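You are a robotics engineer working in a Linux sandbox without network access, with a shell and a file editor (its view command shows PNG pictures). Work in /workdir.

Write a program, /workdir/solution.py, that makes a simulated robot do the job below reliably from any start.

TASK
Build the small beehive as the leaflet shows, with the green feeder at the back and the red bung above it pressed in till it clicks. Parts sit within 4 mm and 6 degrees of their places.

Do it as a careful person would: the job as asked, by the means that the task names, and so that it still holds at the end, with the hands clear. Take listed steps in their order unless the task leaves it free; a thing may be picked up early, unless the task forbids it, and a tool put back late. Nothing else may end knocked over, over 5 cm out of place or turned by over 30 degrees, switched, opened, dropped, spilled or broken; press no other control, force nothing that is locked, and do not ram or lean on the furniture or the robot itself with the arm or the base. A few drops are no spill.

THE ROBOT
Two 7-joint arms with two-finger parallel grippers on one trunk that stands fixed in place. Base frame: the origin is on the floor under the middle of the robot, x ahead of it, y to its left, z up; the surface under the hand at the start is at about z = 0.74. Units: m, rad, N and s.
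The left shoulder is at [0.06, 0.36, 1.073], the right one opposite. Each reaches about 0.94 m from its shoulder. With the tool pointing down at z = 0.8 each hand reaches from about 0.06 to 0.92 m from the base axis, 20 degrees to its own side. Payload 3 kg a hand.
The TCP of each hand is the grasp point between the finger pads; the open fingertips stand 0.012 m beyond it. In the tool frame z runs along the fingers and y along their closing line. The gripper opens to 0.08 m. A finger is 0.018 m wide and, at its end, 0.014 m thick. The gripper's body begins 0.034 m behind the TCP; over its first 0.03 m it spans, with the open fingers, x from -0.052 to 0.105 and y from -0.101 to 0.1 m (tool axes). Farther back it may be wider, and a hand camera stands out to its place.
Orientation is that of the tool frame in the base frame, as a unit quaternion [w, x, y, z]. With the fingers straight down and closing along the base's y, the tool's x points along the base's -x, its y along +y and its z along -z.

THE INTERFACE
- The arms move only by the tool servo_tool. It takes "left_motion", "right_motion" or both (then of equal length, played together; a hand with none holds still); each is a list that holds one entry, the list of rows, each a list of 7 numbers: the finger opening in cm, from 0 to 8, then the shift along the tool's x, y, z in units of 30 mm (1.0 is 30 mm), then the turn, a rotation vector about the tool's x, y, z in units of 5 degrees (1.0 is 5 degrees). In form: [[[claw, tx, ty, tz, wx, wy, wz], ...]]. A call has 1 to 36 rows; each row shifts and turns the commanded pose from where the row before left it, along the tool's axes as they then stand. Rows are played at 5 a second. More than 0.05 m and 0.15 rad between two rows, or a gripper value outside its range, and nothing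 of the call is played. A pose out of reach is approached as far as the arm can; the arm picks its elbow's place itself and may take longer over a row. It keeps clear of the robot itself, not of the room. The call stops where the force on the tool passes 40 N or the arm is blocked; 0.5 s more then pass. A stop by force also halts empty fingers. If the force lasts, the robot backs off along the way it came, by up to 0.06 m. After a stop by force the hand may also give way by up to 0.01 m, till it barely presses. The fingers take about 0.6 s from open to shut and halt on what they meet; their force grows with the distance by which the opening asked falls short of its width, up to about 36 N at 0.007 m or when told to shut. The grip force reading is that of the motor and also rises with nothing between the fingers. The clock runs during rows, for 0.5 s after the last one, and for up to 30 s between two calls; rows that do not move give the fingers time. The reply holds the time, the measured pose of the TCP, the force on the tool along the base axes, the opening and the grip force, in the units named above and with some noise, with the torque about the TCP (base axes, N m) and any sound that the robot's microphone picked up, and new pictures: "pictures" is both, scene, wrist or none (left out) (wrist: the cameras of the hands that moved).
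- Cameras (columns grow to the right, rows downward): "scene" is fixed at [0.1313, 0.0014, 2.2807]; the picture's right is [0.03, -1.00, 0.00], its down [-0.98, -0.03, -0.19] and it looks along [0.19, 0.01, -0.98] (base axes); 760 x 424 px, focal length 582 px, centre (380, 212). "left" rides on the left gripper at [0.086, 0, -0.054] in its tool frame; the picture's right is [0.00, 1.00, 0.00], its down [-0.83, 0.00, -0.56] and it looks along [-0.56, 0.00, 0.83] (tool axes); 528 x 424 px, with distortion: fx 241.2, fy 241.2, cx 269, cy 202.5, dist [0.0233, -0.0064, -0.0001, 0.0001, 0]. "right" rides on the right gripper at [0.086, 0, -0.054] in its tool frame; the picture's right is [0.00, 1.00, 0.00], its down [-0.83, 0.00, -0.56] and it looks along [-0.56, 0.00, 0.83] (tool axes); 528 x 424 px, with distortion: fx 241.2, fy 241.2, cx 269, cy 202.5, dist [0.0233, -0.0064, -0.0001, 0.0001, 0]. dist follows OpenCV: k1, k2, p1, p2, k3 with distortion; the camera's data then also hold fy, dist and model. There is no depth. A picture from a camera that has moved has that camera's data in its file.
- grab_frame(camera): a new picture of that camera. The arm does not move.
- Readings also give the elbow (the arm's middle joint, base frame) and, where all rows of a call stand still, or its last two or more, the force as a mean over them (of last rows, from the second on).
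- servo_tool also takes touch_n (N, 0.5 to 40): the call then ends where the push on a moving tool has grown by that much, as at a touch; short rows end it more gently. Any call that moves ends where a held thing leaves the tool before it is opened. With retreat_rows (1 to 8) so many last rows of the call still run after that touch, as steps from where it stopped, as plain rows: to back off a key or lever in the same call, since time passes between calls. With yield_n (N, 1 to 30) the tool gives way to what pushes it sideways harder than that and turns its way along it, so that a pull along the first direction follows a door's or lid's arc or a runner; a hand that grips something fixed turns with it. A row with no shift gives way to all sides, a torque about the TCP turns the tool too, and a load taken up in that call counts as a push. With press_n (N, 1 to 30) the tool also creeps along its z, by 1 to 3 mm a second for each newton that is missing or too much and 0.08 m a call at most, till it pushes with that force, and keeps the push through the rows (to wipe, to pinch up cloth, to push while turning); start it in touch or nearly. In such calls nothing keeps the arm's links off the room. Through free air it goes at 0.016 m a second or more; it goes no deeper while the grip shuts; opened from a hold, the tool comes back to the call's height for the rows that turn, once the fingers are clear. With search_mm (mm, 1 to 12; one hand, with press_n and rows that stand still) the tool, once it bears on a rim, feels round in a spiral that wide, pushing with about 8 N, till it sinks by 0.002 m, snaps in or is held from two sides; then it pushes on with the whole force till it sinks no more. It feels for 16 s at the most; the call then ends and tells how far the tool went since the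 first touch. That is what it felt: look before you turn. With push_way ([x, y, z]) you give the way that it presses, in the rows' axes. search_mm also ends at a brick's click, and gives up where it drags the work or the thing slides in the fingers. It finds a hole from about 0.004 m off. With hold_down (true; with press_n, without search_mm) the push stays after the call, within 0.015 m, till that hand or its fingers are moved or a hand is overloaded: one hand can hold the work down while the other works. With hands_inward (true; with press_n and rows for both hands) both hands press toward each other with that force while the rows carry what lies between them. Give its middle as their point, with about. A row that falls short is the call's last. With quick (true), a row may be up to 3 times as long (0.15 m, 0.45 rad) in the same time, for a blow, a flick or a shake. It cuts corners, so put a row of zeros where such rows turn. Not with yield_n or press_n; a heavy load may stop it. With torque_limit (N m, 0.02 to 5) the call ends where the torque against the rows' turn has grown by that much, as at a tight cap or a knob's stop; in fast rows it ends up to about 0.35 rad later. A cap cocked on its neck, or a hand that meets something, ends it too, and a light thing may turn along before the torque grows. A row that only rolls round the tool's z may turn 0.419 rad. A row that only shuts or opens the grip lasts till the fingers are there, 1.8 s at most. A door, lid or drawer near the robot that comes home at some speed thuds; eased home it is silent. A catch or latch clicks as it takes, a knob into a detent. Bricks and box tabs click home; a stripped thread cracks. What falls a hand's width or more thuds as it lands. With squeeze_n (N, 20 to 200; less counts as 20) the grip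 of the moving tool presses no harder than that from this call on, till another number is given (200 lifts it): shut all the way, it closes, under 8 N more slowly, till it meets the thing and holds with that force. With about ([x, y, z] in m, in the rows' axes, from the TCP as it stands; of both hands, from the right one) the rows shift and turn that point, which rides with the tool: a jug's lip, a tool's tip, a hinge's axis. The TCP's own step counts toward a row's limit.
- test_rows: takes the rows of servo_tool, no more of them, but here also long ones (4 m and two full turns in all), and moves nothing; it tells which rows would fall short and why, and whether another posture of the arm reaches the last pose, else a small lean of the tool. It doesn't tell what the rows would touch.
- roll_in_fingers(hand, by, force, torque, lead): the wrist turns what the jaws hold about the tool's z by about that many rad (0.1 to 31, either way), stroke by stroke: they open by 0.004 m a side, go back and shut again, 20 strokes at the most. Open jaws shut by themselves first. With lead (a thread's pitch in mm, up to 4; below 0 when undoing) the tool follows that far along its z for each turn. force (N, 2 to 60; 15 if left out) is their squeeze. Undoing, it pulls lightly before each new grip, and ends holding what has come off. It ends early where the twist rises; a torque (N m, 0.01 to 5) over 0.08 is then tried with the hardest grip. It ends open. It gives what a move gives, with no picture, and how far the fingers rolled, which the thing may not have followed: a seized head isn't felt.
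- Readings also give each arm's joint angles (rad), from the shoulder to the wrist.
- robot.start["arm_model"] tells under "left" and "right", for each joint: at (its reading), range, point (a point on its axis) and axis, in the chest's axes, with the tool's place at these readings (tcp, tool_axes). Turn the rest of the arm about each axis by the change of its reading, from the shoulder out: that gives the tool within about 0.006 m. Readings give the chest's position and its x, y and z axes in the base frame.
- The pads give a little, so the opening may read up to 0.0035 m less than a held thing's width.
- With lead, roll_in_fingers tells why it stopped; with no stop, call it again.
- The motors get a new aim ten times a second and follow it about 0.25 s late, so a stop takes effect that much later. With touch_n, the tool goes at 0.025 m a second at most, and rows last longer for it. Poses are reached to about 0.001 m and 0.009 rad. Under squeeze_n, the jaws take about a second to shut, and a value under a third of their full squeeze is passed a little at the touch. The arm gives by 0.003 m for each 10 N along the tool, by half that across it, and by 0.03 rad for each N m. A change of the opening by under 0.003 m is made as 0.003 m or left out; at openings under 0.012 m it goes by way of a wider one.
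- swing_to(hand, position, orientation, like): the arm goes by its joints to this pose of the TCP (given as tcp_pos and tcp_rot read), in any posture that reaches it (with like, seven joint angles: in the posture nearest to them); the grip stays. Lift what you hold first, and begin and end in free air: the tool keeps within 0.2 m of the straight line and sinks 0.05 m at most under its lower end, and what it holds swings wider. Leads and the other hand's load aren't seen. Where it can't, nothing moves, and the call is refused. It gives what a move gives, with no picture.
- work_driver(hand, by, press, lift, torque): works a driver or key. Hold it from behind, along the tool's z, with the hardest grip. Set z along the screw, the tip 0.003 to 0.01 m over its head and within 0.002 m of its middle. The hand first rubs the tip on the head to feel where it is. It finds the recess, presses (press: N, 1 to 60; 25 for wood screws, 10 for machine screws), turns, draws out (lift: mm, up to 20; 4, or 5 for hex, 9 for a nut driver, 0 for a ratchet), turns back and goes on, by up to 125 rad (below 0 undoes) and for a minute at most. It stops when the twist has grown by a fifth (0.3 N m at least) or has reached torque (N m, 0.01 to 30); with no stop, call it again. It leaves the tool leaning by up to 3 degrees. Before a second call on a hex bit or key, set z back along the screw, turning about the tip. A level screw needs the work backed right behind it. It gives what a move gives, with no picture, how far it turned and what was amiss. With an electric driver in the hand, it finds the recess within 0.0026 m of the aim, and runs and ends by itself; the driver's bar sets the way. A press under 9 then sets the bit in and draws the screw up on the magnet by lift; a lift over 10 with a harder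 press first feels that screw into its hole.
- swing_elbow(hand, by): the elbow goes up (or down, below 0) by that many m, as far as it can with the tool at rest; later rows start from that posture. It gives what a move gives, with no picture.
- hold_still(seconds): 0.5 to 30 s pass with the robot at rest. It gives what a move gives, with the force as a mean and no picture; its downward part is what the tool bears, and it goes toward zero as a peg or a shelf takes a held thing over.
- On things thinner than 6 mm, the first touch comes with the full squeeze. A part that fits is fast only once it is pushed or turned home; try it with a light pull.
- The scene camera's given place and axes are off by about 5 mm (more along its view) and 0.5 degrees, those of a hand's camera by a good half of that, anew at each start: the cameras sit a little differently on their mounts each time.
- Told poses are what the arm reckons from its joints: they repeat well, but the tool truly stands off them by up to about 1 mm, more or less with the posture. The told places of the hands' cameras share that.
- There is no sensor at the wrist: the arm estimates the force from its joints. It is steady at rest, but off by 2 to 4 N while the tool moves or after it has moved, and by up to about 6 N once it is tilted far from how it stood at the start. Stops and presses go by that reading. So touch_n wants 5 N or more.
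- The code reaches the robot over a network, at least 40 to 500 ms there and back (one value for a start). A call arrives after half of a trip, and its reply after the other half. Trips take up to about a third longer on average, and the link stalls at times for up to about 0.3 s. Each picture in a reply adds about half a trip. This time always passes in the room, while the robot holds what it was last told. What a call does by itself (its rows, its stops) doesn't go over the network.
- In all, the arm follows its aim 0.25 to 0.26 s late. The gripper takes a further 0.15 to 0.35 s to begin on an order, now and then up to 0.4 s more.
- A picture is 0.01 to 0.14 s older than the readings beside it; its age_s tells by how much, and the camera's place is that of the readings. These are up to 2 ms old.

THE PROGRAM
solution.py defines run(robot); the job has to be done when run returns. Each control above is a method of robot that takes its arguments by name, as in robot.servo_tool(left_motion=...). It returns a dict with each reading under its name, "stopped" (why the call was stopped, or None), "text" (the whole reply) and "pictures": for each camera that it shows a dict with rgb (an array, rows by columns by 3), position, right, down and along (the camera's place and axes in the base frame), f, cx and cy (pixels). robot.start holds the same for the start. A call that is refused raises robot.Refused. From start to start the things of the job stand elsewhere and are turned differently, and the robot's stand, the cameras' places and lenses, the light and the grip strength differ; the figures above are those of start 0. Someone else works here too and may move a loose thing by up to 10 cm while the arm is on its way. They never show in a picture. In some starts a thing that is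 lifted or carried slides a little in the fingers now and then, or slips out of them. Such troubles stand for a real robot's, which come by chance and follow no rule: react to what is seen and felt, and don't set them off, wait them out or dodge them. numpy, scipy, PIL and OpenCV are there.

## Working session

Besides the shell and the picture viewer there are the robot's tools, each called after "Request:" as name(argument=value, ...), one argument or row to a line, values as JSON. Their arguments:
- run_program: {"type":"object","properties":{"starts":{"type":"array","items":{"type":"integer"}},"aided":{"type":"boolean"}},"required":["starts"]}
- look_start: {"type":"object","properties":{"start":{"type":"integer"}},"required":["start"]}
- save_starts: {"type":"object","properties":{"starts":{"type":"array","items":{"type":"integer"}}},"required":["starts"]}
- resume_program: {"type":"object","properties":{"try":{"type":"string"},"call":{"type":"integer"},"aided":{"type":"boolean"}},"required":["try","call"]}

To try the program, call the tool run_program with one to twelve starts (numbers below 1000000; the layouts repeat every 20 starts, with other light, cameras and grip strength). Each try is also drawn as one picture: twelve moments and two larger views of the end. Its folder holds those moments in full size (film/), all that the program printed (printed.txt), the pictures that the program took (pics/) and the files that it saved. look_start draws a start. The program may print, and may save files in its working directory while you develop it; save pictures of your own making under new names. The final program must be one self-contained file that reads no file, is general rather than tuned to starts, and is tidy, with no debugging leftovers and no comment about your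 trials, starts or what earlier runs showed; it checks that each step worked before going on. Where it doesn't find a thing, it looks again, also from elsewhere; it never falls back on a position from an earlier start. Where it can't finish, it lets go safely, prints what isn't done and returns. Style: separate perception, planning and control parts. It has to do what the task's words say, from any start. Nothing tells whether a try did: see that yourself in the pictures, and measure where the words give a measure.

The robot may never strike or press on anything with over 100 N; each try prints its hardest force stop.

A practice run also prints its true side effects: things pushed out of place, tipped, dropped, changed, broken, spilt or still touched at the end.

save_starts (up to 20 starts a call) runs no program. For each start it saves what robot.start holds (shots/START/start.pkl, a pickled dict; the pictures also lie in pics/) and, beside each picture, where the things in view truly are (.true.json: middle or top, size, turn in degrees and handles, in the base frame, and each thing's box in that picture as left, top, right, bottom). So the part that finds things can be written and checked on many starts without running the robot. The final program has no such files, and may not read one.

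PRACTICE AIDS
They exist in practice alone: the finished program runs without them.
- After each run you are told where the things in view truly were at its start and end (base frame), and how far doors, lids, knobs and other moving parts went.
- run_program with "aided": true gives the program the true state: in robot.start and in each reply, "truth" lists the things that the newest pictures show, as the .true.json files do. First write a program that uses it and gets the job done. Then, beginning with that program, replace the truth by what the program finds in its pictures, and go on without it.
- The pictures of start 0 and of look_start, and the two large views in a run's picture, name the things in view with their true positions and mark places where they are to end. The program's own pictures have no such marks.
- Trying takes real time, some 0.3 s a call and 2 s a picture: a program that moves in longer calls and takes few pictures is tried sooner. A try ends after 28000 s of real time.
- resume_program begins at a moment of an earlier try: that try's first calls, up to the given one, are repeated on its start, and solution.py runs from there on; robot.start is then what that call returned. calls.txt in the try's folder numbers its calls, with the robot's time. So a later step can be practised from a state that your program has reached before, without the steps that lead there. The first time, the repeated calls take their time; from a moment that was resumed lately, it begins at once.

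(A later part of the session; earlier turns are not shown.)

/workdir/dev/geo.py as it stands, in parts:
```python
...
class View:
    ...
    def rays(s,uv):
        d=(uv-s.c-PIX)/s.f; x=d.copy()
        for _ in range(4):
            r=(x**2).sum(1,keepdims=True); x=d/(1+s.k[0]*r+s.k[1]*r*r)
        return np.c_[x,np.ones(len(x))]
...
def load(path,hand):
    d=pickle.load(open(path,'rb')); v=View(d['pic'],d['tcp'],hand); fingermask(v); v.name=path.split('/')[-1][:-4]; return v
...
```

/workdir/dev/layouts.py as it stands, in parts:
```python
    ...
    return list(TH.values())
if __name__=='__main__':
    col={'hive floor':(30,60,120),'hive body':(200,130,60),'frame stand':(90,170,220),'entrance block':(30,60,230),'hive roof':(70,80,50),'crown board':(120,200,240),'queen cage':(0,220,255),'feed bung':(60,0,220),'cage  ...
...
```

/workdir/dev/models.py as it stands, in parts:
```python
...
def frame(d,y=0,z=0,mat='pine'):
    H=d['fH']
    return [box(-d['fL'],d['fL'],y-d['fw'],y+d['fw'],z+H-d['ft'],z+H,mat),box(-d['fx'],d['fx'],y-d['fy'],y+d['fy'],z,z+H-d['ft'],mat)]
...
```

View /workdir/v/a.png

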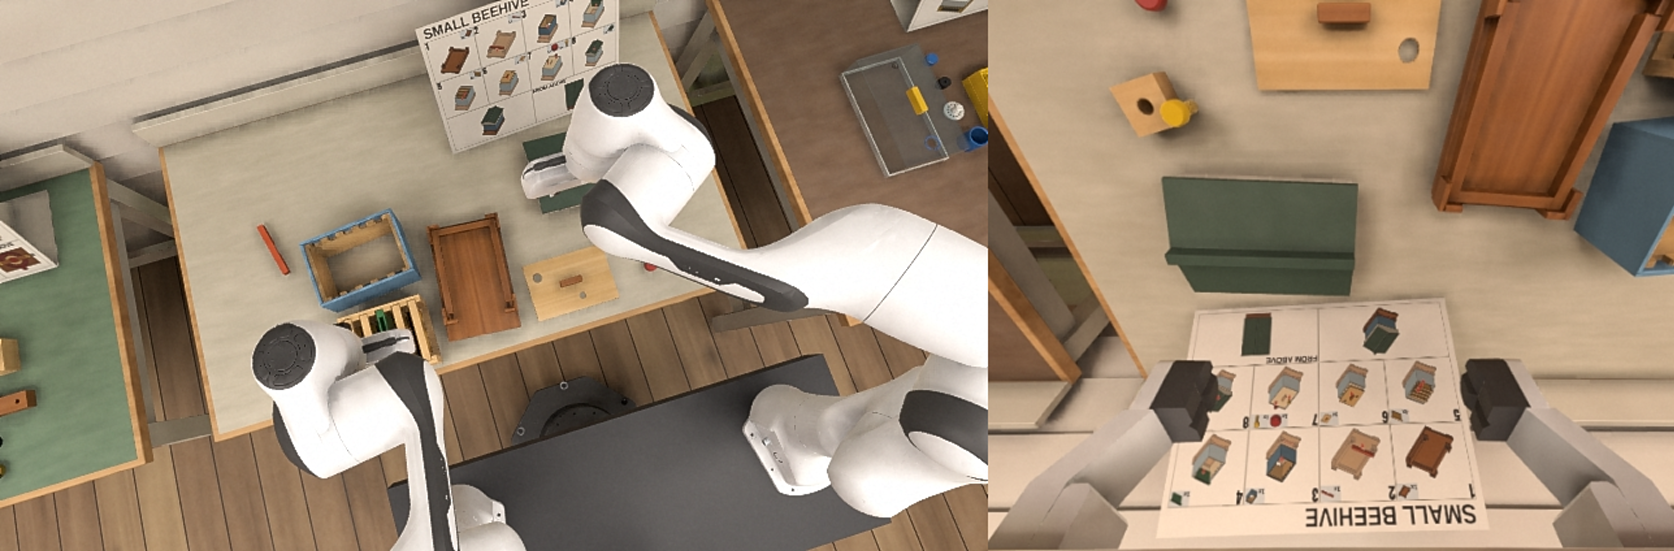

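```bash
cd /workdir; cat runs/010_start3/printed.txt | cut -c1-220; cat runs/010_start3/pics/178_right.json
```

```text
[-1.342, -1.325, 1.491, 1.684, 1.314, 1.62, -1.471]
[-1.459, -1.396, 1.203, 2.353, 1.183, 1.696, -0.73]
[-1.48, -1.408, 1.587, 2.897, 1.438, 1.703, -0.361]
down [-0.4  -0.1  -0.4   0.12  0.12 -0.33] p [0.3036, -0.4034, 0.7611] F [-1.2, 0.3, 1.4] M [0.07, -0.21, -0.03] w 0.0385 0.1 []
[-1.581, -1.384, 1.89, 2.84, 1.7, 1.59, -0.391]
grip  p [0.3036, -0.4034, 0.7614] F [-1.4, 0.3, 0.5] M [0.1, -0.19, -0.03] w 0.0265 46.8 []
[([0.616, 0.016, 0.926], 124.0, 0)] [0.61547275 0.01410218 0.899     ]
fix [ 0.43  0.2   0.6   0.19 -0.12 -0.28] p [0.6159, 0.0143, 0.9311] F [-0.4, 2.5, 1.3] M [-0.26, 0.14, -0.1] w 0.0265 47.3 []
fix [-0.77  0.3  -0.1  -0.01 -0.02  0.56] p [0.6147, 0.0144, 0.9304] F [0.6, 3.3, 0.7] M [-0.26, 0.15, -0.01] w 0.0265 47.5 []
fix [ 0.23 -0.5  -0.1  -0.07  0.14 -0.14] p [0.6157, 0.0136, 0.9304] F [-1.1, 1.6, -0.5] M [-0.25, -0.06, -0.03] w 0.0265 46.5 []
fix [ 0.33  0.2  -0.2  -0.11 -0.01 -0.11] p [0.6158, 0.0143, 0.9303] F [-2.0, 1.9, 0.8] M [-0.11, -0.14, -0.05] w 0.0265 47.2 []
fix [ 0.63  0.2   0.5  -0.02  0.05 -0.13] p [0.6161, 0.0143, 0.923] F [-1.7, 1.8, -0.4] M [-0.21, -0.07, 0.06] w 0.0265 47.6 []
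fix [-1.17  0.1   0.4  -0.02  0.05 -0.13] p [0.6143, 0.0142, 0.9229] F [0.2, -0.7, -2.0] M [-0.03, 0.1, -0.1] w 0.0265 46.9 []
fix [ 0.63 -0.4  -0.9  -0.02  0.05 -0.13] p [0.6161, 0.0137, 0.9216] F [-0.3, 0.1, 0.6] M [-0.04, 0.11, -0.05] w 0.0265 46.9 []
fix [-0.37  0.6   0.3  -0.08  0.07  0.45] p [0.6151, 0.0147, 0.9198] F [0.5, 1.4, 1.4] M [-0.01, 0.12, -0.05] w 0.0265 47.0 []
fix [ 0.33 -0.5   0.2   0.41 -0.23 -0.12] p [0.6158, 0.0136, 0.9197] F [1.3, 1.6, -0.6] M [-0.12, 0.32, -0.03] w 0.0265 47.1 []
  STOP stopped in row 3 (right hand): the force on the tool changed by as muc
ins [ 0.33 -0.2   7.6  -0.11 -0.01 -0.11] p [0.6158, 0.0139, 0.9161] F [0.5, 2.2, -0.9] M [-0.27, 0.04, 0.02] w 0.0265 47.2 []
[([0.616, 0.014, 0.904], 124.0, 0)]
press  p [0.6159, 0.0139, 0.916] F [0.1, 1.9, 2.3] M [-0.23, -0.06, 0.02] w 0.0265 47.0 []
press  p [0.6159, 0.0139, 0.916] F [-0.7, 1.9, 5.3] M [-0.3, 0.0, 0.04] w 0.0265 46.9 []
press  p [0.6159, 0.0139, 0.916] F [-1.5, 1.3, 9.5] M [-0.3, 0.01, 0.04] w 0.0265 47.0 []
press  p [0.6159, 0.014, 0.916] F [-2.3, 1.0, 11.7] M [-0.27, 0.05, 0.02] w 0.0265 47.6 []
press  p [0.616, 0.014, 0.9156] F [-3.1, 0.5, 14.8] M [-0.27, 0.08, 0.05] w 0.0265 47.1 []
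press  p [0.616, 0.014, 0.9156] F [-3.9, 0.0, 17.4] M [-0.28, 0.09, 0.02] w 0.0265 47.0 []
press  p [0.6163, 0.0141, 0.9155] F [-4.3, -0.2, 19.3] M [-0.29, 0.09, 0.03] w 0.0265 46.6 []
press  p [0.6164, 0.0141, 0.915] F [-5.3, 0.1, 20.4] M [-0.26, 0.02, 0.03] w 0.0265 47.5 []
press  p [0.6167, 0.0149, 0.9141] F [-6.1, -0.3, 22.9] M [-0.05, -0.13, -0.04] w 0.0265 47.0 []
press  p [0.6167, 0.015, 0.9137] F [-4.8, 1.1, 25.4] M [-0.04, -0.09, 0.02] w 0.0265 47.5 []
press  p [0.6168, 0.0148, 0.9111] F [-2.6, 0.1, 22.3] M [0.04, 0.1, 0.05] w 0.0265 47.1 []
press  p [0.6166, 0.0148, 0.91] F [-3.0, -0.9, 24.4] M [0.08, 0.11, -0.03] w 0.0265 47.4 ['heard: snap']
press  p [0.6166, 0.0148, 0.91] F [-3.3, -1.0, 26.7] M [0.08, 0.13, -0.05] w 0.0265 46.8 []
press  p [0.6166, 0.0148, 0.9099] F [-5.0, -1.8, 30.3] M [0.06, 0.05, -0.08] w 0.0265 46.7 []
ce: 46.7
right_joint angles: [-1.731, -1.37, 1.689, 1.306, 1.094, 1.695, -0.927]
right_elbow: [0.1901, -0.0651, 1.1271]
right joints allow a turn about the tool's z of: [2.967, -2.793]
chest position: [-0.0007, 0.0, 1.073]
chest axes: [[1.0, 0.0, 0.0007], [0.0, 1.0, 0.0001], [-0.0007, -0.0001, 1.0]] ['stopped', 'text', 'time', 'chest position', 'chest axes', 'truth', 'pictures']
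[([0.616, 0.015, 0.9], 125.0, 3)]
relax  p [0.6166, 0.0149, 0.9096] F [-4.3, -1.0, 26.5] M [0.16, 0.02, -0.06] w 0.0265 46.8 []
relax  p [0.6166, 0.0149, 0.9096] F [-2.6, -0.2, 20.8] M [0.17, 0.01, -0.06] w 0.0265 46.9 []
relax  p [0.6166, 0.0149, 0.9096] F [-1.4, 0.4, 16.8] M [0.17, -0.01, -0.06] w 0.0265 47.3 []
relax  p [0.6166, 0.0149, 0.9096] F [-0.3, 1.1, 12.6] M [0.18, -0.03, -0.08] w 0.0265 46.6 []
relax  p [0.6166, 0.0149, 0.9096] F [0.9, 1.4, 8.6] M [0.21, -0.02, -0.05] w 0.0265 47.3 []
relax  p [0.6161, 0.0143, 0.9096] F [0.3, 2.7, 1.6] M [0.0, -0.06, 0.0] w 0.0265 47.0 []
[([0.532, 0.079, 0.882], 80.0, 0)] [([0.616, 0.013, 0.9], 125.0, 3)] [([0.548, 0.043, 0.9], -91.0, 0)]
down [ 0.7   0.6  -0.2   0.09  0.07  0.15] p [0.5989, -0.1903, 0.8208] F [-1.9, 1.8, 1.6] M [-0.14, -0.2, 0.12] w 0.0395 0.0 []
grip  p [0.5989, -0.1902, 0.821] F [-1.9, 1.1, 2.0] M [-0.08, -0.2, 0.1] w 0.0158 47.3 []
hover  p [0.5477, 0.0447, 1.0077] F [0.6, 2.1, -2.1] M [-0.26, 0.23, 0.07] w 0.0158 46.9 []
[([0.547, 0.045, 0.968], 89.0, 0)]
  STOP stopped in row 6 (right hand): the force on the tool changed by as muc
ins [ 0.5  -0.15 25.9  -0.   -0.11 -0.  ] p [0.5482, 0.0449, 0.9639] F [0.6, 2.7, -2.6] M [-0.3, 0.1, 0.11] w 0.0158 46.6 []
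[([0.547, 0.045, 0.924], 89.0, 0)] [0.54769826 0.04505147 0.938     ]
{"position": [0.5312, -0.0056, 1.0425], "right": [-1.0, 0.0009, -0.0017], "down": [-0.0002, 0.8281, 0.5605], "along": [0.0019, 0.5605, -0.8281], "f": 241.2, "cx": 269.0, "cy": 202.5, "fy": 241.2, "dist": [0.0233, -0.0064, -0.0001, 0.0001, 0], "model": "radial", "age_s": 0.066}
```

```bash
cd /workdir; python - <<'E'
import pickle,numpy as np
out=pickle.load(open('dev/col.pkl','rb'))
acc={}
for R in out:
    if 'table' not in R: continue
    w=np.median(R['table'][:,:3],0)
    for m,v in R.items():
        for nm,k in(('top',v[:,3]>.8),('side',v[:,3]<.3)):
            if k.sum()>5: acc.setdefault((str(m),nm),[]).append(np.median(v[k,:3],0)/w)
for k in sorted(acc): print(k,len(acc[k]),np.median(acc[k],0).round(2),np.percentile(np.mean(acc[k],1),[10,90]).round(2))
E
mkdir -p dev/src; cat > dev/src/a_geometry.py <<'E'
"""Builds the small beehive of the leaflet with two arms and their hand cameras.

Lengths are in mm and angles in degrees. A pose is a 4 x 4 matrix, in the base frame unless
its name says otherwise. The file runs from the bottom layer up: geometry, the shapes of the
parts, perception, planning, control, and last the job itself.
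"""
from collections import namedtuple
from functools import cached_property, lru_cache
from itertools import product

import cv2
import numpy as np
from numpy.linalg import inv, norm
from scipy.spatial.transform import Rotation


# ==========================================================================================
# Geometry
# ==========================================================================================

def shift(x=0.0, y=0.0, z=0.0):
    pose = np.eye(4)
    pose[:3, 3] = x, y, z
    return pose


def turn(x=0.0, y=0.0, z=0.0):
    """The pose that turns by this rotation vector."""
    pose = np.eye(4)
    pose[:3, :3] = Rotation.from_rotvec([x, y, z], degrees=True).as_matrix()
    return pose


def motion(six):
    """The pose with this shift and rotation vector."""
    return shift(*six[:3]) @ turn(*six[3:])


def offset(first, second):
    """Shift and rotation vector from one pose to another, in the axes of the first."""
    step = inv(first) @ second
    return np.r_[step[:3, 3], Rotation.from_matrix(step[:3, :3]).as_rotvec(degrees=True)]


def apply(pose, points):
    return points @ pose[:3, :3].T + pose[:3, 3]


def raised(pose, height):
    return shift(z=height) @ pose


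def wrap(angle):
    return (angle + 180.0) % 360.0 - 180.0


def bearing(vector):
    return np.degrees(np.arctan2(vector[1], vector[0]))


def slant(pose):
    """The angle between the pose's z axis and straight up."""
    return np.degrees(np.arccos(np.clip(pose[2, 2], -1.0, 1.0)))


class Solid:
    """A convex body of one material between two polygons with equally many corners."""

    def __init__(self, first, second, material):
        self.material = material
        self.corners = np.vstack([first, second]).astype(float)
        count = len(first)
        ring = np.arange(count)
        following = np.roll(ring, -1)
        faces = [ring, ring + count, *np.c_[ring, following, following + count, ring + count]]
        self.planes = np.array([self._plane(self.corners[face]) for face in faces])
        ends = np.r_[ring, ring + count, ring], np.r_[following, following + count, ring + count]
        self.edges = np.stack([self.corners[ends[0]], self.corners[ends[1]]], axis=1)

    def _plane(self, polygon):
        middle = polygon.mean(axis=0)
        normal = np.cross(polygon - middle, np.roll(polygon, -1, axis=0) - middle).sum(axis=0)
        normal *= np.sign(normal @ (middle - self.corners.mean(axis=0))) / norm(normal)
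        return np.r_[normal, normal @ middle]

    def meet(self, origin, rays):
        """How far along each ray it enters the solid (inf if never), and through which face."""
        rate = self.planes[:, :3] @ rays.T
        rate[rate == 0] = 1e-12
        reach = (self.planes[:, 3] - self.planes[:, :3] @ origin)[:, None] / rate
        entries = np.where(rate < 0, reach, -np.inf)
        entry, leave = entries.max(axis=0), np.where(rate > 0, reach, np.inf).min(axis=0)
        return np.where((0 < entry) & (entry < leave), entry, np.inf), entries.argmax(axis=0)


def prism(polygon, axis, low, high, material):
    """A polygon drawn out along one axis (0, 1 or 2)."""
    return Solid(*(np.insert(np.array(polygon, float), axis, at, axis=1) for at in (low, high)),
                 material)


def box(x0, x1, y0, y1, z0, z1, material):
    return prism([(x0, y0), (x1, y0), (x1, y1), (x0, y1)], 2, z0, z1, material)


def cone(lower_radius, upper_radius, z0, z1, material, x=0.0, y=0.0):
    angles = np.linspace(0, 2 * np.pi, 28, endpoint=False)
    rims = ([(x + radius * np.cos(a), y + radius * np.sin(a), z) for a in angles]
            for radius, z in ((lower_radius, z0), (upper_radius, z1)))
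    return Solid(*rims, material)


class Shape:
    """A rigid thing as convex solids. Turned by `period` about its z, it is the same again."""

    def __init__(self, solids, period=180):
        self.solids, self.period = solids, period
        self.corners = np.vstack([solid.corners for solid in solids])
        self.low, self.high = self.corners.min(axis=0), self.corners.max(axis=0)
        self.middle = (self.low + self.high) / 2
        self.radius = norm(self.corners - self.middle, axis=1).max()

    @cached_property
    def edge_points(self):
        """Points about 3 mm apart on all edges, and the direction of the edge at each."""
        points, ways = [], []
        for start, end in np.vstack([solid.edges for solid in self.solids]):
            length = norm(end - start)
            count = max(1, int(length / 3))
            points.append(start + np.outer((np.arange(count) + 0.5) / count, end - start))
            ways.append(np.tile((end - start) / length, (count, 1)))
        return np.vstack(points), np.vstack(ways)


class Thing:
    """A shape and where it is believed to be (None while it has not been found)."""

    def __init__(self, name, shape, pose=None):
        self.name, self.shape, self.pose = name, shape, pose

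    @property
    def middle(self):
        return apply(self.pose, self.shape.middle)


def cast(things, origin, rays):
    """Depth, material and upward part of the surface normal where rays first meet a thing."""
    depth, upward = np.full(len(rays), np.inf), np.ones(len(rays))
    material = np.full(len(rays), "table", dtype=object)
    units = rays / norm(rays, axis=1, keepdims=True)
    for thing in things:
        near = np.flatnonzero(
            norm(np.cross(units, thing.middle - origin), axis=1) < thing.shape.radius)
        if not near.size:
            continue
        own_origin, own_rays = apply(inv(thing.pose), origin), rays[near] @ thing.pose[:3, :3]
        for solid in thing.shape.solids:
            distance, face = solid.meet(own_origin, own_rays)
            first = distance < depth[near] - 1e-6
            hit = near[first]
            depth[hit], material[hit] = distance[first], solid.material
            upward[hit] = solid.planes[face[first], :3] @ thing.pose[2, :3]
    return depth, material, upward
E
cat > dev/src/b_shapes.py <<'E'


# ==========================================================================================
# The parts and the hand. Each part stands on z = 0 of its own frame; +y is the hive's back.
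# ==========================================================================================

SIDES = (-1, 1)
SLOT_PITCH = 34.0


def floor_shape():
    solids = [box(-80, 80, -144.6, 109.7, 14, 28, "brown"),
              box(-57.5, 57.5, 87, 101, 28, 44, "brown")]
    for s in SIDES:
        solids += [box(s * 50, s * 76, -143.6, 108.7, 0, 14, "brown"),
                   box(s * 57.5, s * 71.5, -85.8, 101, 28, 44, "brown"),
                   box(s * 65.5, s * 71.5, -101, -85.8, 28, 42.3, "brown")]
    for s, e in product(SIDES, SIDES):
        guide = np.array([(0, 28), (7.7, 28), (7.7, 55), (3, 55), (0, 52)])
        solids += [prism((guide + (72.5, 0)) * (s, 1), 1, e * 75.2, e * 110, "brown"),
                   prism((guide + (102, 0)) * (e, 1), 0, s * 52, s * 72.7, "brown")]
    return Shape(solids, period=360)


def entrance_shape():
    return Shape([box(-64.5, 64.5, -7, 7, 8.3, 15.4, "red"),
                  *(box(s * 14.3, s * 64.5, -7, 7, 0, 8.3, "red") for s in SIDES)])


def rack_solids(bottom, top):
    """Two notched walls on which five frames hang."""
    solids = []
    for s in SIDES:
        solids.append(box(s * 57.5, s * 65.5, -87, 87, 0, bottom, "pine"))
        for middle in np.arange(-2.5, 3) * SLOT_PITCH:
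            tooth = np.array([(-9, bottom), (-9, top - 2), (-7, top),
                              (7, top), (9, top - 2), (9, bottom)]) + (middle, 0)
            solids.append(prism(tooth, 0, s * 57.5, s * 65.5, "pine"))
    return solids


def body_shape():
    solids = rack_solids(93.3, 105.3)
    wall = np.array([(0, 0), (6, 0), (6, 113.3), (1.4, 113.3), (0, 111.8)])
    for s in SIDES:
        solids += [prism((wall + (65.5, 0)) * (s, 1), 1, -101, 101, "blue"),
                   prism((wall + (95, 0)) * (s, 1), 0, -71.5, 71.5, "blue"),
                   box(-65.5, 65.5, s * 87, s * 95, 0, 105.3, "pine")]
    return Shape(solids)


def stand_shape():
    solids = [box(-71.5, 71.5, -87, 87, 0, 5, "pine")]
    for s in SIDES:
        solids += [box(s * 57.4, s * 65.5, -87, 87, 5, 86, "pine"),
                   box(s * 65.5, s * 71.5, -87, 87, 5, 98, "pine")]
        for middle in np.arange(-2.5, 3) * SLOT_PITCH:
            y0, y1 = np.clip([middle - 8.6, middle + 8.6], -87, 87)
            solids.append(box(s * 57.4, s * 65.5, y0, y1, 86, 98, "pine"))
    return Shape(solids)


def comb_shape():
    return Shape([box(-64.5, 64.5, -7.5, 7.5, 76, 86, "pine"),
                  box(-46.5, 46.5, -6, 6, 0, 6, "pine"),
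                  box(-46.5, 46.5, -3, 3, 6, 76, "wax"),
                  *(box(s * 46.5, s * 52.5, -6, 6, 0, 76, "pine") for s in SIDES)])


def feeder_shape():
    return Shape([box(-64.5, 64.5, -7.5, 7.5, 76, 86, "green"),
                  box(-52.5, 52.5, -6, 6, 0, 76, "green")])


FEED_HOLE, CAGE_HOLE = (30.0, 68.2), (-36.0, -17.1)


def board_shape():
    return Shape([box(-64.7, 64.7, -94.3, 94.3, 0, 5.6, "pine"),
                  box(-6.6, 6.6, -24.6, 24.6, 5.6, 22.4, "brown"),
                  cone(10.7, 10.7, 4, 5.62, "hole", *FEED_HOLE),
                  cone(8.1, 8.1, 4, 5.62, "hole", *CAGE_HOLE)], period=360)


def cage_shape():
    return Shape([cone(6.6, 6.6, 0, 40.5, "yellow"), cone(11.8, 11.8, 40.5, 54, "yellow"),
                  cone(11.8, 10.6, 54, 55.3, "yellow")], period=0)


def bung_shape():
    return Shape([cone(9.8, 9.8, 0, 6, "crimson"), cone(14, 14, 6, 18.4, "crimson"),
                  cone(14, 12, 18.4, 20.2, "crimson")], period=0)


def roof_shape():
    return Shape([box(-7.7, 7.7, -115.5, 115.5, 62, 81.8, "slate"),
                  prism([(-80, 0), (80, 0), (80, 36), (0, 61.6), (-80, 36)], 1, -110, 110, "white"),
                  *(prism([(0, 67.6), (s * 87, 39.5), (s * 87, 33.8), (0, 61.9)],
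                          1, -116.3, 116.3, "slate") for s in SIDES)])


def block_shape():
    return Shape([box(-25, 25, -25, 25, 0, 30, "pine"), cone(8, 8, 28, 30.02, "hole")], period=90)


def hand_boxes(opening):
    """Fingers, casing, camera and wrist as rows (x0, x1, y0, y1, z0, z1) in the tool frame."""
    boxes = [(-25, 25, -101, 101, -100, -34), (-52, -20, -17, 17, -100, -38),
             (20, 108, -16, 16, -100, -50), (-50, 50, -50, 50, -300, -100)]
    for s, (thickness, tip) in product(SIDES, ((14.5, 12), (18.5, -3), (22.5, -9), (27, -15))):
        faces = sorted([s * opening / 2, s * (opening / 2 + thickness)])
        boxes.append((-9, 9, *faces, -34, tip))
    return np.array(boxes, float)


@lru_cache(maxsize=None)
def hand_shape(opening):
    """The hand with a margin round it, for leaving out what it hides in a picture."""
    grown = hand_boxes(opening) + np.tile([-2.5, 2.5], 3)
    return Shape([box(*limits, "robot") for limits in grown])
E
cat > dev/src/e_control.py <<'E'


# ==========================================================================================
# Control
# ==========================================================================================

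class Trouble(Exception):
    """A step did not work; the message says what was seen or felt."""


class Arm:
    """One arm. It keeps track of the pose it was last told, since rows start from there."""

    ROWS_PER_CALL = 36

    def __init__(self, robot, side):
        self.robot, self.side = robot, side
        self.reading = robot.start
        self.reach = Reach(side, robot.start)
        self.camera = Camera()
        self.aim, self.opening = self.pose, 80.0
        self.heard = ""

    @property
    def pose(self):
        w, x, y, z = self.reading[self.side + "_tcp_rot"]
        pose = shift(*1000 * np.array(self.reading[self.side + "_tcp_pos"]))
        pose[:3, :3] = Rotation.from_quat([x, y, z, w]).as_matrix()
        return pose

    @property
    def width(self):
        return 1000 * self.reading[self.side + "_gripper_width"]

    @property
    def force(self):
        return np.array(self.reading[self.side + "_contact_force"])

    @property
    def hand(self):
        return Thing("hand", hand_shape(round(self.width)), self.pose)

    def move(self, *goals, stride=40.0, **options):
        """Goes through the goals in straight lines; returns why it was stopped, or None."""
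        poses = [self.aim]
        for goal in goals:
            poses += self.reach.line(poses[-1], goal, stride)
        return self._play(poses + [poses[-1]], **options)

    def grip(self, opening):
        self.opening = opening
        return self._play([self.aim] * 4)

    def _play(self, poses, **options):
        units = np.repeat([30.0, 5.0], 3)
        for first in range(0, len(poses) - 1, self.ROWS_PER_CALL):
            part = poses[first:first + self.ROWS_PER_CALL + 1]
            rows = [[self.opening / 10, *(offset(a, b) / units).tolist()]
                    for a, b in zip(part, part[1:])]
            self.reading = self.robot.servo_tool(
                **{self.side + "_motion": [rows]}, pictures="none", **options)
            self.heard += self.reading["text"]
            self.aim = part[-1]
            if self.reading["stopped"] or "out of reach" in self.reading["text"]:
                self.aim = self.pose
                return self.reading["stopped"] or "out of reach"
        return None
E
cat > dev/src/d_planning.py <<'E'


# ==========================================================================================
# Planning
# ==========================================================================================

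DOWN = turn(y=180)


def tool_pose(position, heading, pitch=0.0):
    """Fingers down, the camera behind them as seen along the heading; pitch lifts them ahead."""
    return shift(*position) @ turn(z=heading) @ turn(y=-pitch) @ DOWN


def viewpoint(target, distance, heading, pitch):
    """The tool pose at which the hand's camera looks at the target from that far."""
    return tool_pose(target, heading, pitch) @ shift(-86 + 0.56 * distance, 0, 54 - 0.83 * distance)


class Reach:
    """What one arm can reach with its elbow up."""

    def __init__(self, side, start):
        self.sign = 1 if side == "left" else -1
        self.shoulder = 1000 * np.add(start["chest position"], start["arm_model"][side]["point"][0])

    def _split(self, pose):
        """Position, lean from straight down and heading, counted as the last joint gets there."""
        axis = np.cross([0, 0, -1], pose[:3, 2])
        lean = axis / max(norm(axis), 1e-9) * (180 - slant(pose))
        heading = bearing((turn(*-lean) @ pose)[:3, 1]) - 90
        neutral = self._neutral_heading(pose)
        return np.r_[pose[:3, 3], lean, neutral + wrap(heading - neutral)]

    def _neutral_heading(self, pose):
        return bearing(self._flange(pose) - self.shoulder) - 45 * self.sign

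    @staticmethod
    def _flange(pose):
        return pose[:3, 3] - 210 * pose[:3, 2]

    def line(self, start, goal, stride):
        """Poses along the straight way, turning the way round that the last joint allows."""
        first, step = self._split(start), self._split(goal) - self._split(start)
        count = 1 + int(max(norm(step[:3]) / stride, (norm(step[3:6]) + abs(step[6])) / 7.5))
        return [motion(at[:6]) @ turn(z=at[6]) @ DOWN
                for at in first + np.outer(np.arange(1, count + 1) / count, step)]
E
cat > dev/src/c_perception.py <<'E'
class Camera: pass
E
cat > solution.py <<'E'
import sys,pickle
src=''.join(open('/workdir/dev/src/'+f).read() for f in('a_geometry.py','b_shapes.py','c_perception.py','d_planning.py','e_control.py'))
exec(src)
def run(robot):
    arms=[Arm(robot,'left'),Arm(robot,'right')]; log=[]
    for a in arms:
        s=a.reach.sign
        print(a.move(raised(a.aim,1080-a.aim[2,3]),tool_pose((400,s*480,1080),0)))
    for a in arms:
        s=a.reach.sign
        for (x,y),d,h,p in(((480,450),400,0,-25),((560,380),400,70,-25),((780,280),420,0,-5),((500,200),380,-90,-15),((560,30),380,-140,-15),((420,150),340,-45,-30)):
            t=viewpoint((x,s*y,770),d,s*h,p); r=a.move(t)
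            print(a.side,t[:3,3].round(),r,offset(t,a.pose).round(1),a.reading[a.side+'_joint angles'])
            f=robot.grab_frame(camera=a.side)
            log.append(dict(side=a.side,pic=f['pictures'][a.side],truth=f.get('truth'),hands=[(b.width,b.pose) for b in arms]))
        a.move(tool_pose((400,s*480,1080),0))
    pickle.dump(log,open('survey.pkl','wb'))
E
```

```text
('blue', 'side') 39 [0.45 0.62 0.83] [0.48 0.74]
('blue', 'top') 13 [0.58 0.73 0.95] [0.6  0.89]
('brown', 'side') 40 [0.47 0.29 0.16] [0.27 0.38]
('brown', 'top') 40 [0.73 0.49 0.32] [0.43 0.59]
('comb', 'side') 22 [0.29 0.19 0.05] [0.13 0.58]
('crimson', 'side') 4 [0.66 0.33 0.3 ] [0.39 0.49]
('crimson', 'top') 7 [1.   0.42 0.43] [0.56 0.75]
('green', 'side') 12 [0.19 0.24 0.13] [0.15 0.23]
('green', 'top') 20 [0.14 0.32 0.2 ] [0.09 0.54]
('pine', 'side') 37 [0.78 0.62 0.46] [0.52 0.74]
('pine', 'top') 38 [1.18 1.02 0.81] [0.9  1.05]
('red', 'side') 6 [0.68 0.29 0.18] [0.35 0.56]
('red', 'top') 19 [1.06 0.52 0.36] [0.59 0.72]
('slate', 'side') 30 [0.27 0.34 0.32] [0.26 0.4 ]
('slate', 'top') 37 [0.36 0.46 0.44] [0.32 0.52]
('table', 'top') 40 [1. 1. 1.] [1. 1.]
('white', 'side') 21 [0.65 0.62 0.61] [0.42 0.75]
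('yellow', 'side') 13 [0.9  0.74 0.23] [0.57 0.71]
('yellow', 'top') 13 [1.23 1.06 0.25] [0.82 0.95]
```

Request:
run_program(
  starts=[0,1],
  aided=true,
)

```text
start 0: the program ran to its end; ended at 54 s after 28 calls; force stops 0; side effects: none; picture: runs/011_start0/film.png
truly, at the start (base frame, m): hive floor middle [0.643, 0.139, 0.767], turned 83.0 degrees; entrance block middle [0.482, 0.519, 0.748], turned -113.0 degrees; hive body middle [0.636, 0.357, 0.796], turned -86.0 degrees; comb frame middle [0.404, 0.339, 0.793], turned 5.0 degrees; comb frame middle [0.407, 0.305, 0.793], turned 5.0 degrees; comb frame middle [0.413, 0.237, 0.793], turned 5.0 degrees; comb frame middle [0.416, 0.204, 0.793], turned 5.0 degrees; frame feeder middle [0.41, 0.271, 0.793], turned 5.0 degrees; crown board middle [0.329, 0.014, 0.751], turned -178.0 degrees; queen cage middle [0.329, -0.127, 0.767], turned 173.0 degrees; hive roof middle [0.555, -0.089, 0.782], turned -74.0 degrees; feed bung middle [0.335, -0.319, 0.75], turned -135.0 degrees; frame stand middle [0.41, 0.271, 0.789], turned 5.0 degrees; cage block middle [0.42, -0.275, 0.755], turned -90.0 degrees
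truly, at the end (base frame, m): hive floor middle [0.643, 0.139, 0.767], turned 83.0 degrees; entrance block middle [0.482, 0.519, 0.748], turned -113.0 degrees; hive body middle [0.636, 0.357, 0.796], turned -86.0 degrees; comb frame middle [0.404, 0.339, 0.793], turned 5.0 degrees; comb frame middle [0.407, 0.305, 0.793], turned 5.0 degrees; comb frame middle [0.413, 0.237, 0.793], turned 5.0 degrees; comb frame middle [0.416, 0.204, 0.793], turned 5.0 degrees; frame feeder middle [0.41, 0.271, 0.793], turned 5.0 degrees; crown board middle [0.329, 0.014, 0.751], turned -178.0 degrees; queen cage middle [0.329, -0.127, 0.767], turned 173.0 degrees; hive roof middle [0.555, -0.089, 0.782], turned -74.0 degrees; feed bung middle [0.335, -0.319, 0.75], turned -135.0 degrees; frame stand middle [0.41, 0.271, 0.789], turned 5.0 degrees; cage block middle [0.42, -0.275, 0.755], turned -90.0 degrees
None
None
left [ 472.  450. 1080.] None [-0.3 -0.6  0.4  0.1 -0.   0. ] [-0.15, -0.115, -0.028, 2.133, -0.077, 1.553, -0.159]
left [ 557.  373. 1080.] None [-0.2 -0.   0.1 -0.2  0.1 -0.1] [-0.157, -0.031, -0.007, 2.075, 0.387, 1.346, 0.923]
left [ 657.  280. 1076.] None [-0.3 -0.1  0.3 -0.1 -0.1  0.2] [0.0, 0.215, 0.141, 1.761, -0.021, 1.257, 0.143]
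left [ 500.  255. 1055.] None [ 0.2  0.2  0.3  0.1 -0.3  0.1] [0.098, -0.225, 0.213, 2.353, -0.222, 1.1, -1.157]
left [ 602.   65. 1055.] None [ 0.2  0.1 -0.4  0.1  0.1 -0.2] [0.244, 0.19, 0.332, 1.901, -0.37, 1.012, -1.681]
left [ 437.  133. 1020.] None [ 0.6  0.1 -0.4 -0.  -0.3  0.2] [0.3, 0.045, 0.288, 2.107, -0.108, 1.501, -0.161]
right [ 472. -450. 1080.] None [ 0.3  0.9  0.1  0.2 -0.2  0.2] [0.257, -0.129, -0.415, 2.135, -0.113, 1.555, -0.117]
right [ 557. -373. 1080.] None [ 0.8 -0.4  0.8  0.1 -0.1  0. ] [0.22, -0.038, -0.379, 2.08, 0.374, 1.335, 0.934]
right [ 657. -280. 1076.] None [-0.1  0.8  0.5  0.1 -0.2 -0.1] [0.33, 0.215, -0.218, 1.765, 0.058, 1.251, 0.094]
right [ 500. -255. 1055.] None [-0.4  0.3 -0.7  0.2  0.1 -0.1] [0.508, -0.223, -0.175, 2.347, -0.319, 1.122, -1.077]
right [ 602.  -65. 1055.] None [-1.   0.1 -0.1 -0.2  0.1 -0. ] [0.616, 0.18, -0.061, 1.906, -0.288, 0.995, -1.735]
right [ 437. -133. 1020.] None [ 1.3  0.3 -0.1  0.2 -0.1 -0.4] [0.66, 0.045, -0.072, 2.107, -0.099, 1.503, -0.173]

start 1: the program ran to its end; ended at 53 s after 28 calls; force stops 0; side effects: none; picture: runs/011_start1/film.png
truly, at the start (base frame, m): hive floor middle [0.703, 0.128, 0.767], turned 90.0 degrees; entrance block middle [0.563, 0.558, 0.748], turned 143.0 degrees; hive body middle [0.717, 0.342, 0.796], turned -81.0 degrees; comb frame middle [0.436, 0.415, 0.793], turned -10.0 degrees; comb frame middle [0.43, 0.382, 0.793], turned -10.0 degrees; comb frame middle [0.419, 0.315, 0.793], turned -10.0 degrees; comb frame middle [0.413, 0.281, 0.793], turned -10.0 degrees; frame feeder middle [0.424, 0.348, 0.793], turned -10.0 degrees; crown board middle [0.418, -0.109, 0.751], turned -10.0 degrees; queen cage middle [0.546, -0.382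, 0.767], turned 124.0 degrees; hive roof middle [0.644, -0.09, 0.782], turned 81.0 degrees; feed bung middle [0.387, -0.307, 0.75], turned 168.0 degrees; frame stand middle [0.424, 0.348, 0.789], turned -10.0 degrees; leaflet middle [0.905, -0.231, 0.873], turned -93.0 degrees; cage block middle [0.47, -0.275, 0.755], turned -90.0 degrees
truly, at the end (base frame, m): hive floor middle [0.703, 0.128, 0.767], turned 90.0 degrees; entrance block middle [0.563, 0.558, 0.748], turned 143.0 degrees; hive body middle [0.717, 0.342, 0.796], turned -81.0 degrees; comb frame middle [0.436, 0.415, 0.793], turned -10.0 degrees; comb frame middle [0.43, 0.382, 0.793], turned -10.0 degrees; comb frame middle [0.419, 0.315, 0.793], turned -10.0 degrees; comb frame middle [0.413, 0.281, 0.793], turned -10.0 degrees; frame feeder middle [0.424, 0.348, 0.793], turned -10.0 degrees; crown board middle [0.418, -0.109, 0.751], turned -10.0 degrees; queen cage middle [0.546, -0.382, 0.767], turned 124.0 degrees; hive roof middle [0.644, -0.09, 0.782], turned 81.0 degrees; feed bung middle [0.387, -0.307, 0.75], turned 168.0 degrees; frame stand middle [0.424, 0.348, 0.789], turned -10.0 degrees; cage block middle [0.47, -0.275, 0.755], turned -90.0 degrees
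None
None
left [ 472.  450. 1080.] None [-0.2 -0.3 -0.1  0.1 -0.  -0.1] [-0.08, -0.113, -0.096, 2.131, -0.082, 1.555, -0.152]
left [ 557.  373. 1080.] None [-0.4  0.   0.  -0.2 -0.  -0. ] [-0.093, -0.033, -0.072, 2.077, 0.386, 1.342, 0.923]
left [ 657.  280. 1076.] None [-0.2 -0.3 -0.5  0.  -0.1  0. ] [0.058, 0.211, 0.079, 1.761, -0.005, 1.255, 0.138]
left [ 500.  255. 1055.] None [ 0.4  0.1  0.  -0.2  0.1  0.1] [0.155, -0.225, 0.161, 2.354, -0.243, 1.1, -1.141]
left [ 602.   65. 1055.] None [ 0.2 -0.3 -0.   0.   0.1  0.1] [0.297, 0.185, 0.278, 1.904, -0.358, 1.005, -1.693]
left [ 437.  133. 1020.] None [ 0.7  0.5  0.1 -0.2 -0.2  0.2] [0.351, 0.045, 0.239, 2.108, -0.108, 1.503, -0.162]
right [ 472. -450. 1080.] None [-0.7 -0.3 -0.5 -0.   0.1  0.2] [0.03, -0.113, -0.201, 2.128, -0.093, 1.557, -0.141]
right [ 557. -373. 1080.] None [-0.5  0.6  0.3 -0.  -0.   0.1] [0.01, -0.033, -0.173, 2.077, 0.384, 1.339, 0.927]
right [ 657. -280. 1076.] None [-0.7  0.2  0.3 -0.2  0.   0.1] [0.147, 0.215, -0.019, 1.756, 0.021, 1.258, 0.122]
right [ 500. -255. 1055.] None [ 0.7 -0.7  0.3 -0.1  0.  -0.2] [0.243, -0.216, 0.075, 2.347, -0.262, 1.108, -1.127]
right [ 602.  -65. 1055.] None [ 0.4 -0.3  0.1  0.2 -0.   0. ] [0.375, 0.183, 0.192, 1.906, -0.339, 0.998, -1.705]
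right [ 437. -133. 1020.] None [ 0.3 -0.6  0.1 -0.1  0.1  0. ] [0.426, 0.051, 0.161, 2.101, -0.105, 1.506, -0.162]
```

```bash
cd /workdir; cat > dev/sheet.py <<'E'
import cv2,numpy as np,sys,glob,os
def sheet(ims,cols,out,sc=1,names=None):
    ims=[cv2.resize(i,None,fx=sc,fy=sc,interpolation=cv2.INTER_AREA if sc<1 else cv2.INTER_CUBIC) for i in ims]
    if names:
        for i,n in zip(ims,names): cv2.putText(i,str(n),(4,16),0,.55,(0,255,255),2)
    H=max(i.shape[0] for i in ims);W=max(i.shape[1] for i in ims)
    ims=[cv2.copyMakeBorder(i,0,H-i.shape[0],0,W-i.shape[1],cv2.BORDER_CONSTANT) for i in ims]
    while len(ims)%cols: ims.append(ims[0]*0)
    cv2.imwrite(out,np.vstack([np.hstack(ims[i:i+cols]) for i in range(0,len(ims),cols)]))
if __name__=='__main__':
    F=sys.argv[3:]; sheet([cv2.imread(f) for f in F],int(sys.argv[1]),'/workdir/v/a.png',float(sys.argv[2]),[os.path.basename(f)[:-4] for f in F])
E
python dev/sheet.py 4 0.8 runs/011_start1/pics/*.png
```

```text
(no output)
```

View /workdir/v/a.png

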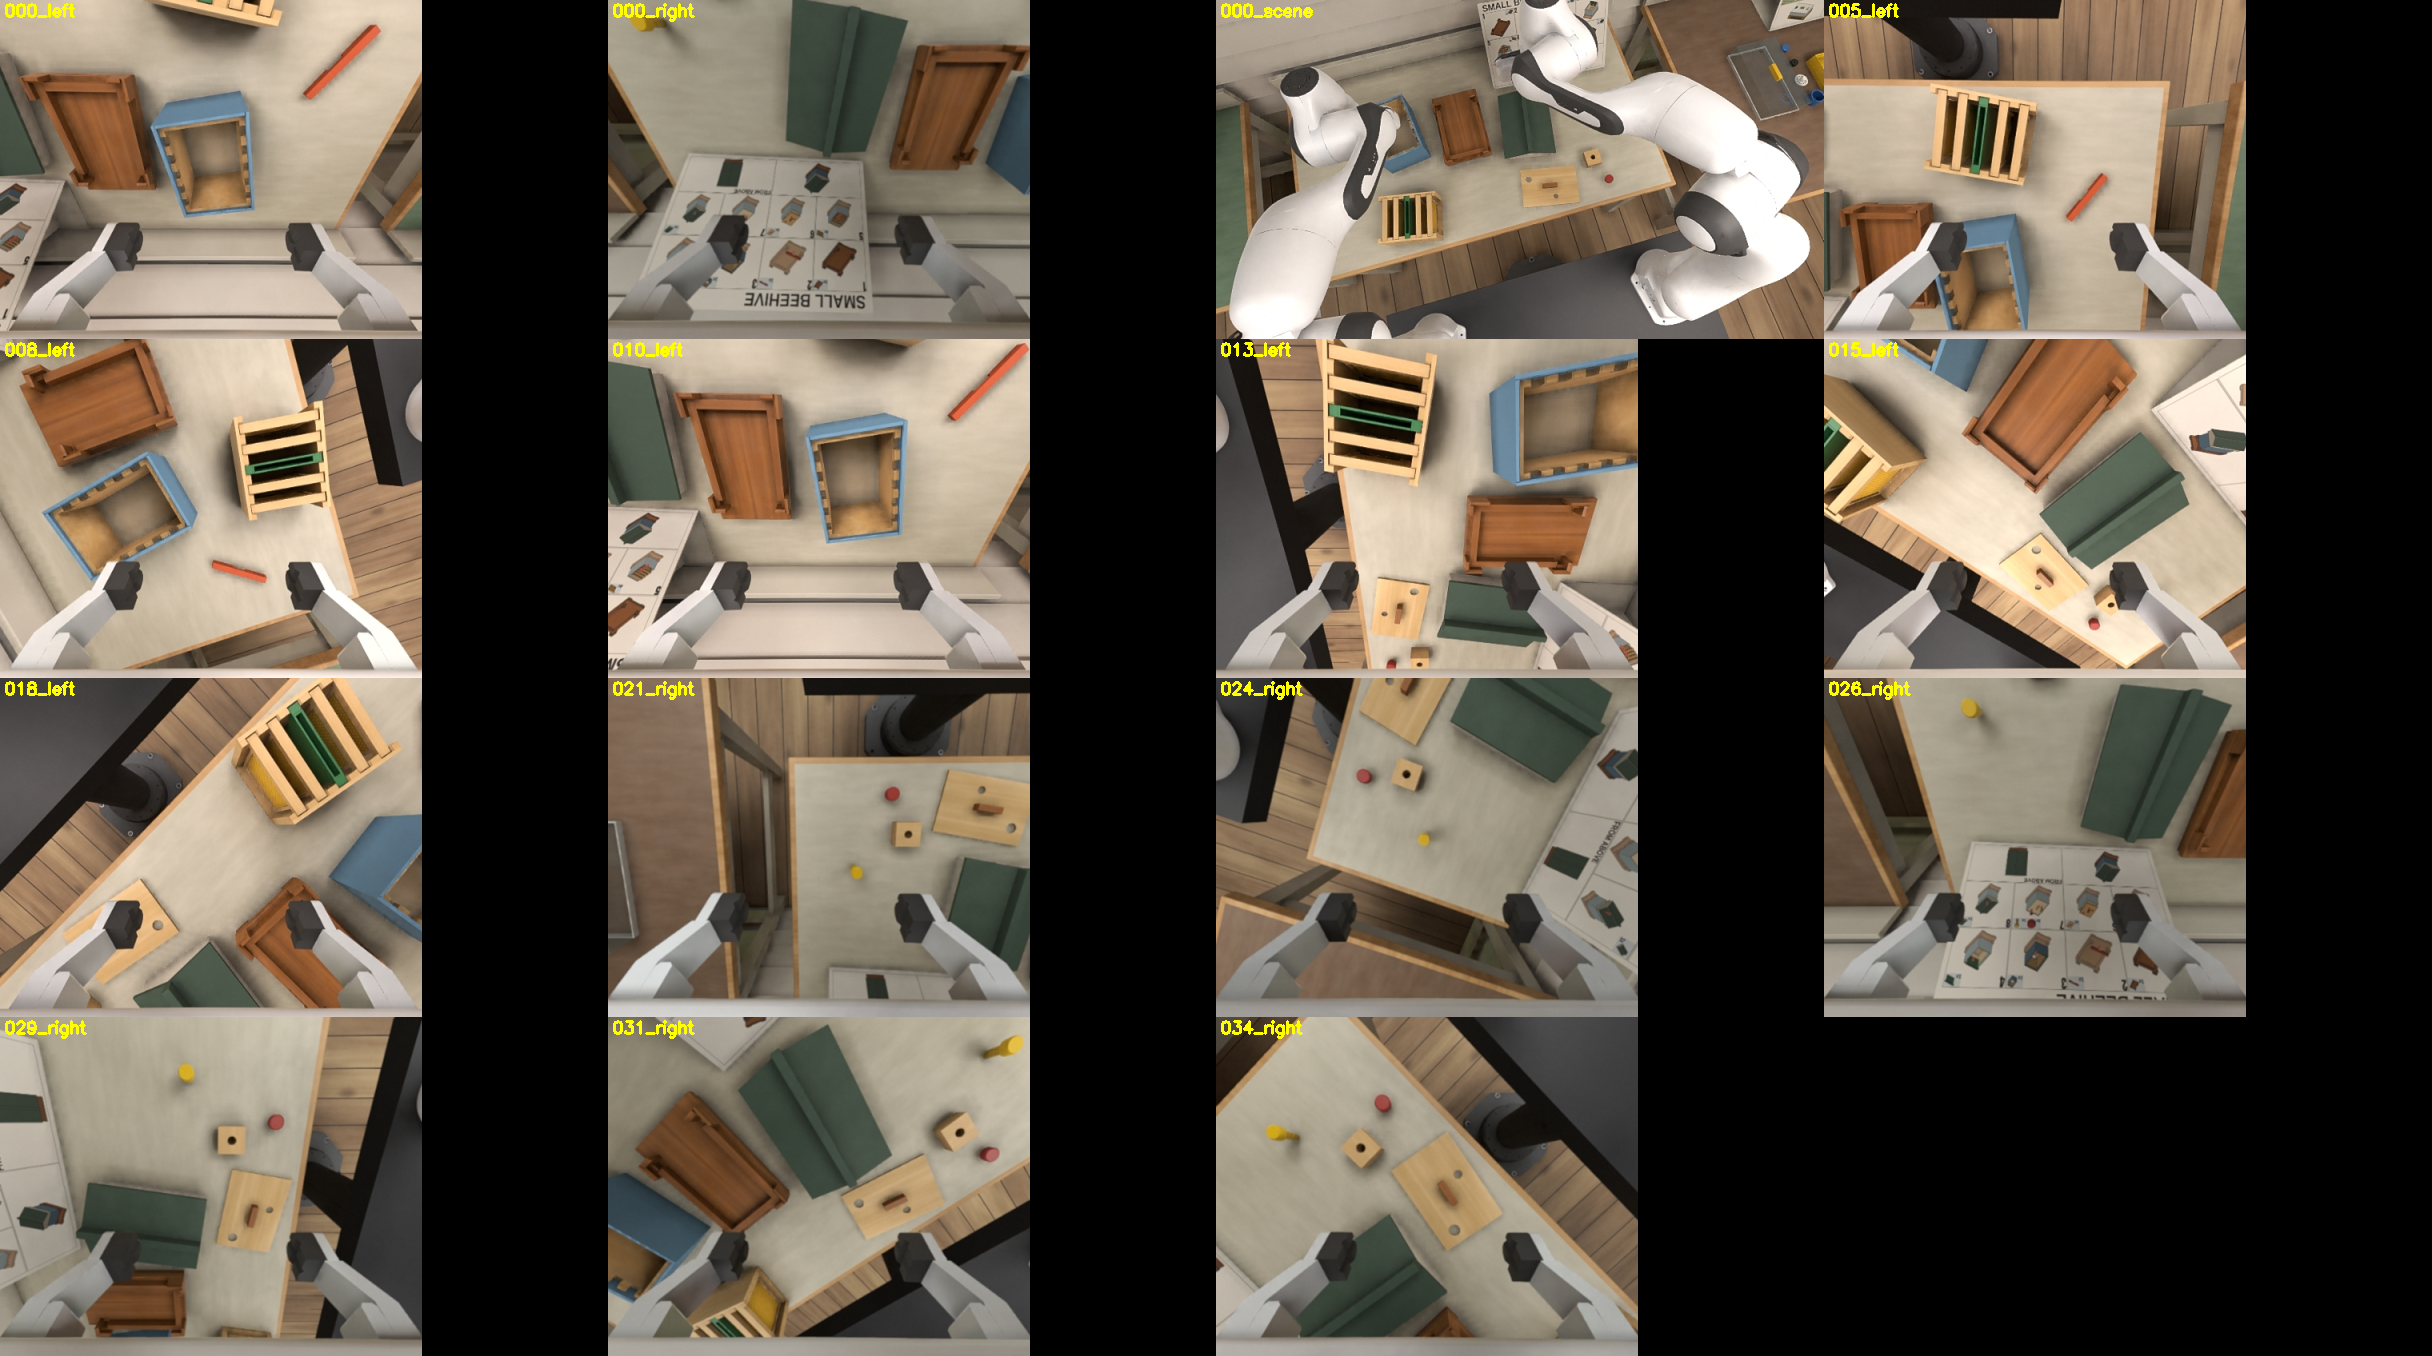

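```bash
cd /workdir; python - <<'E'
s=open('solution.py').read()
s=s.replace("print(a.move(raised(a.aim,1080-a.aim[2,3]),tool_pose((400,s*480,1080),0)))","a.move(raised(a.aim,1080-a.aim[2,3]),tool_pose((400,s*480,1080),0))")
s=s.replace("            print(a.side,t[:3,3].round(),r,offset(t,a.pose).round(1),a.reading[a.side+'_joint angles'])\n","            if r: print(a.side,r)\n")
open('solution.py','w').write(s)
E
```

```text
(no output)
```

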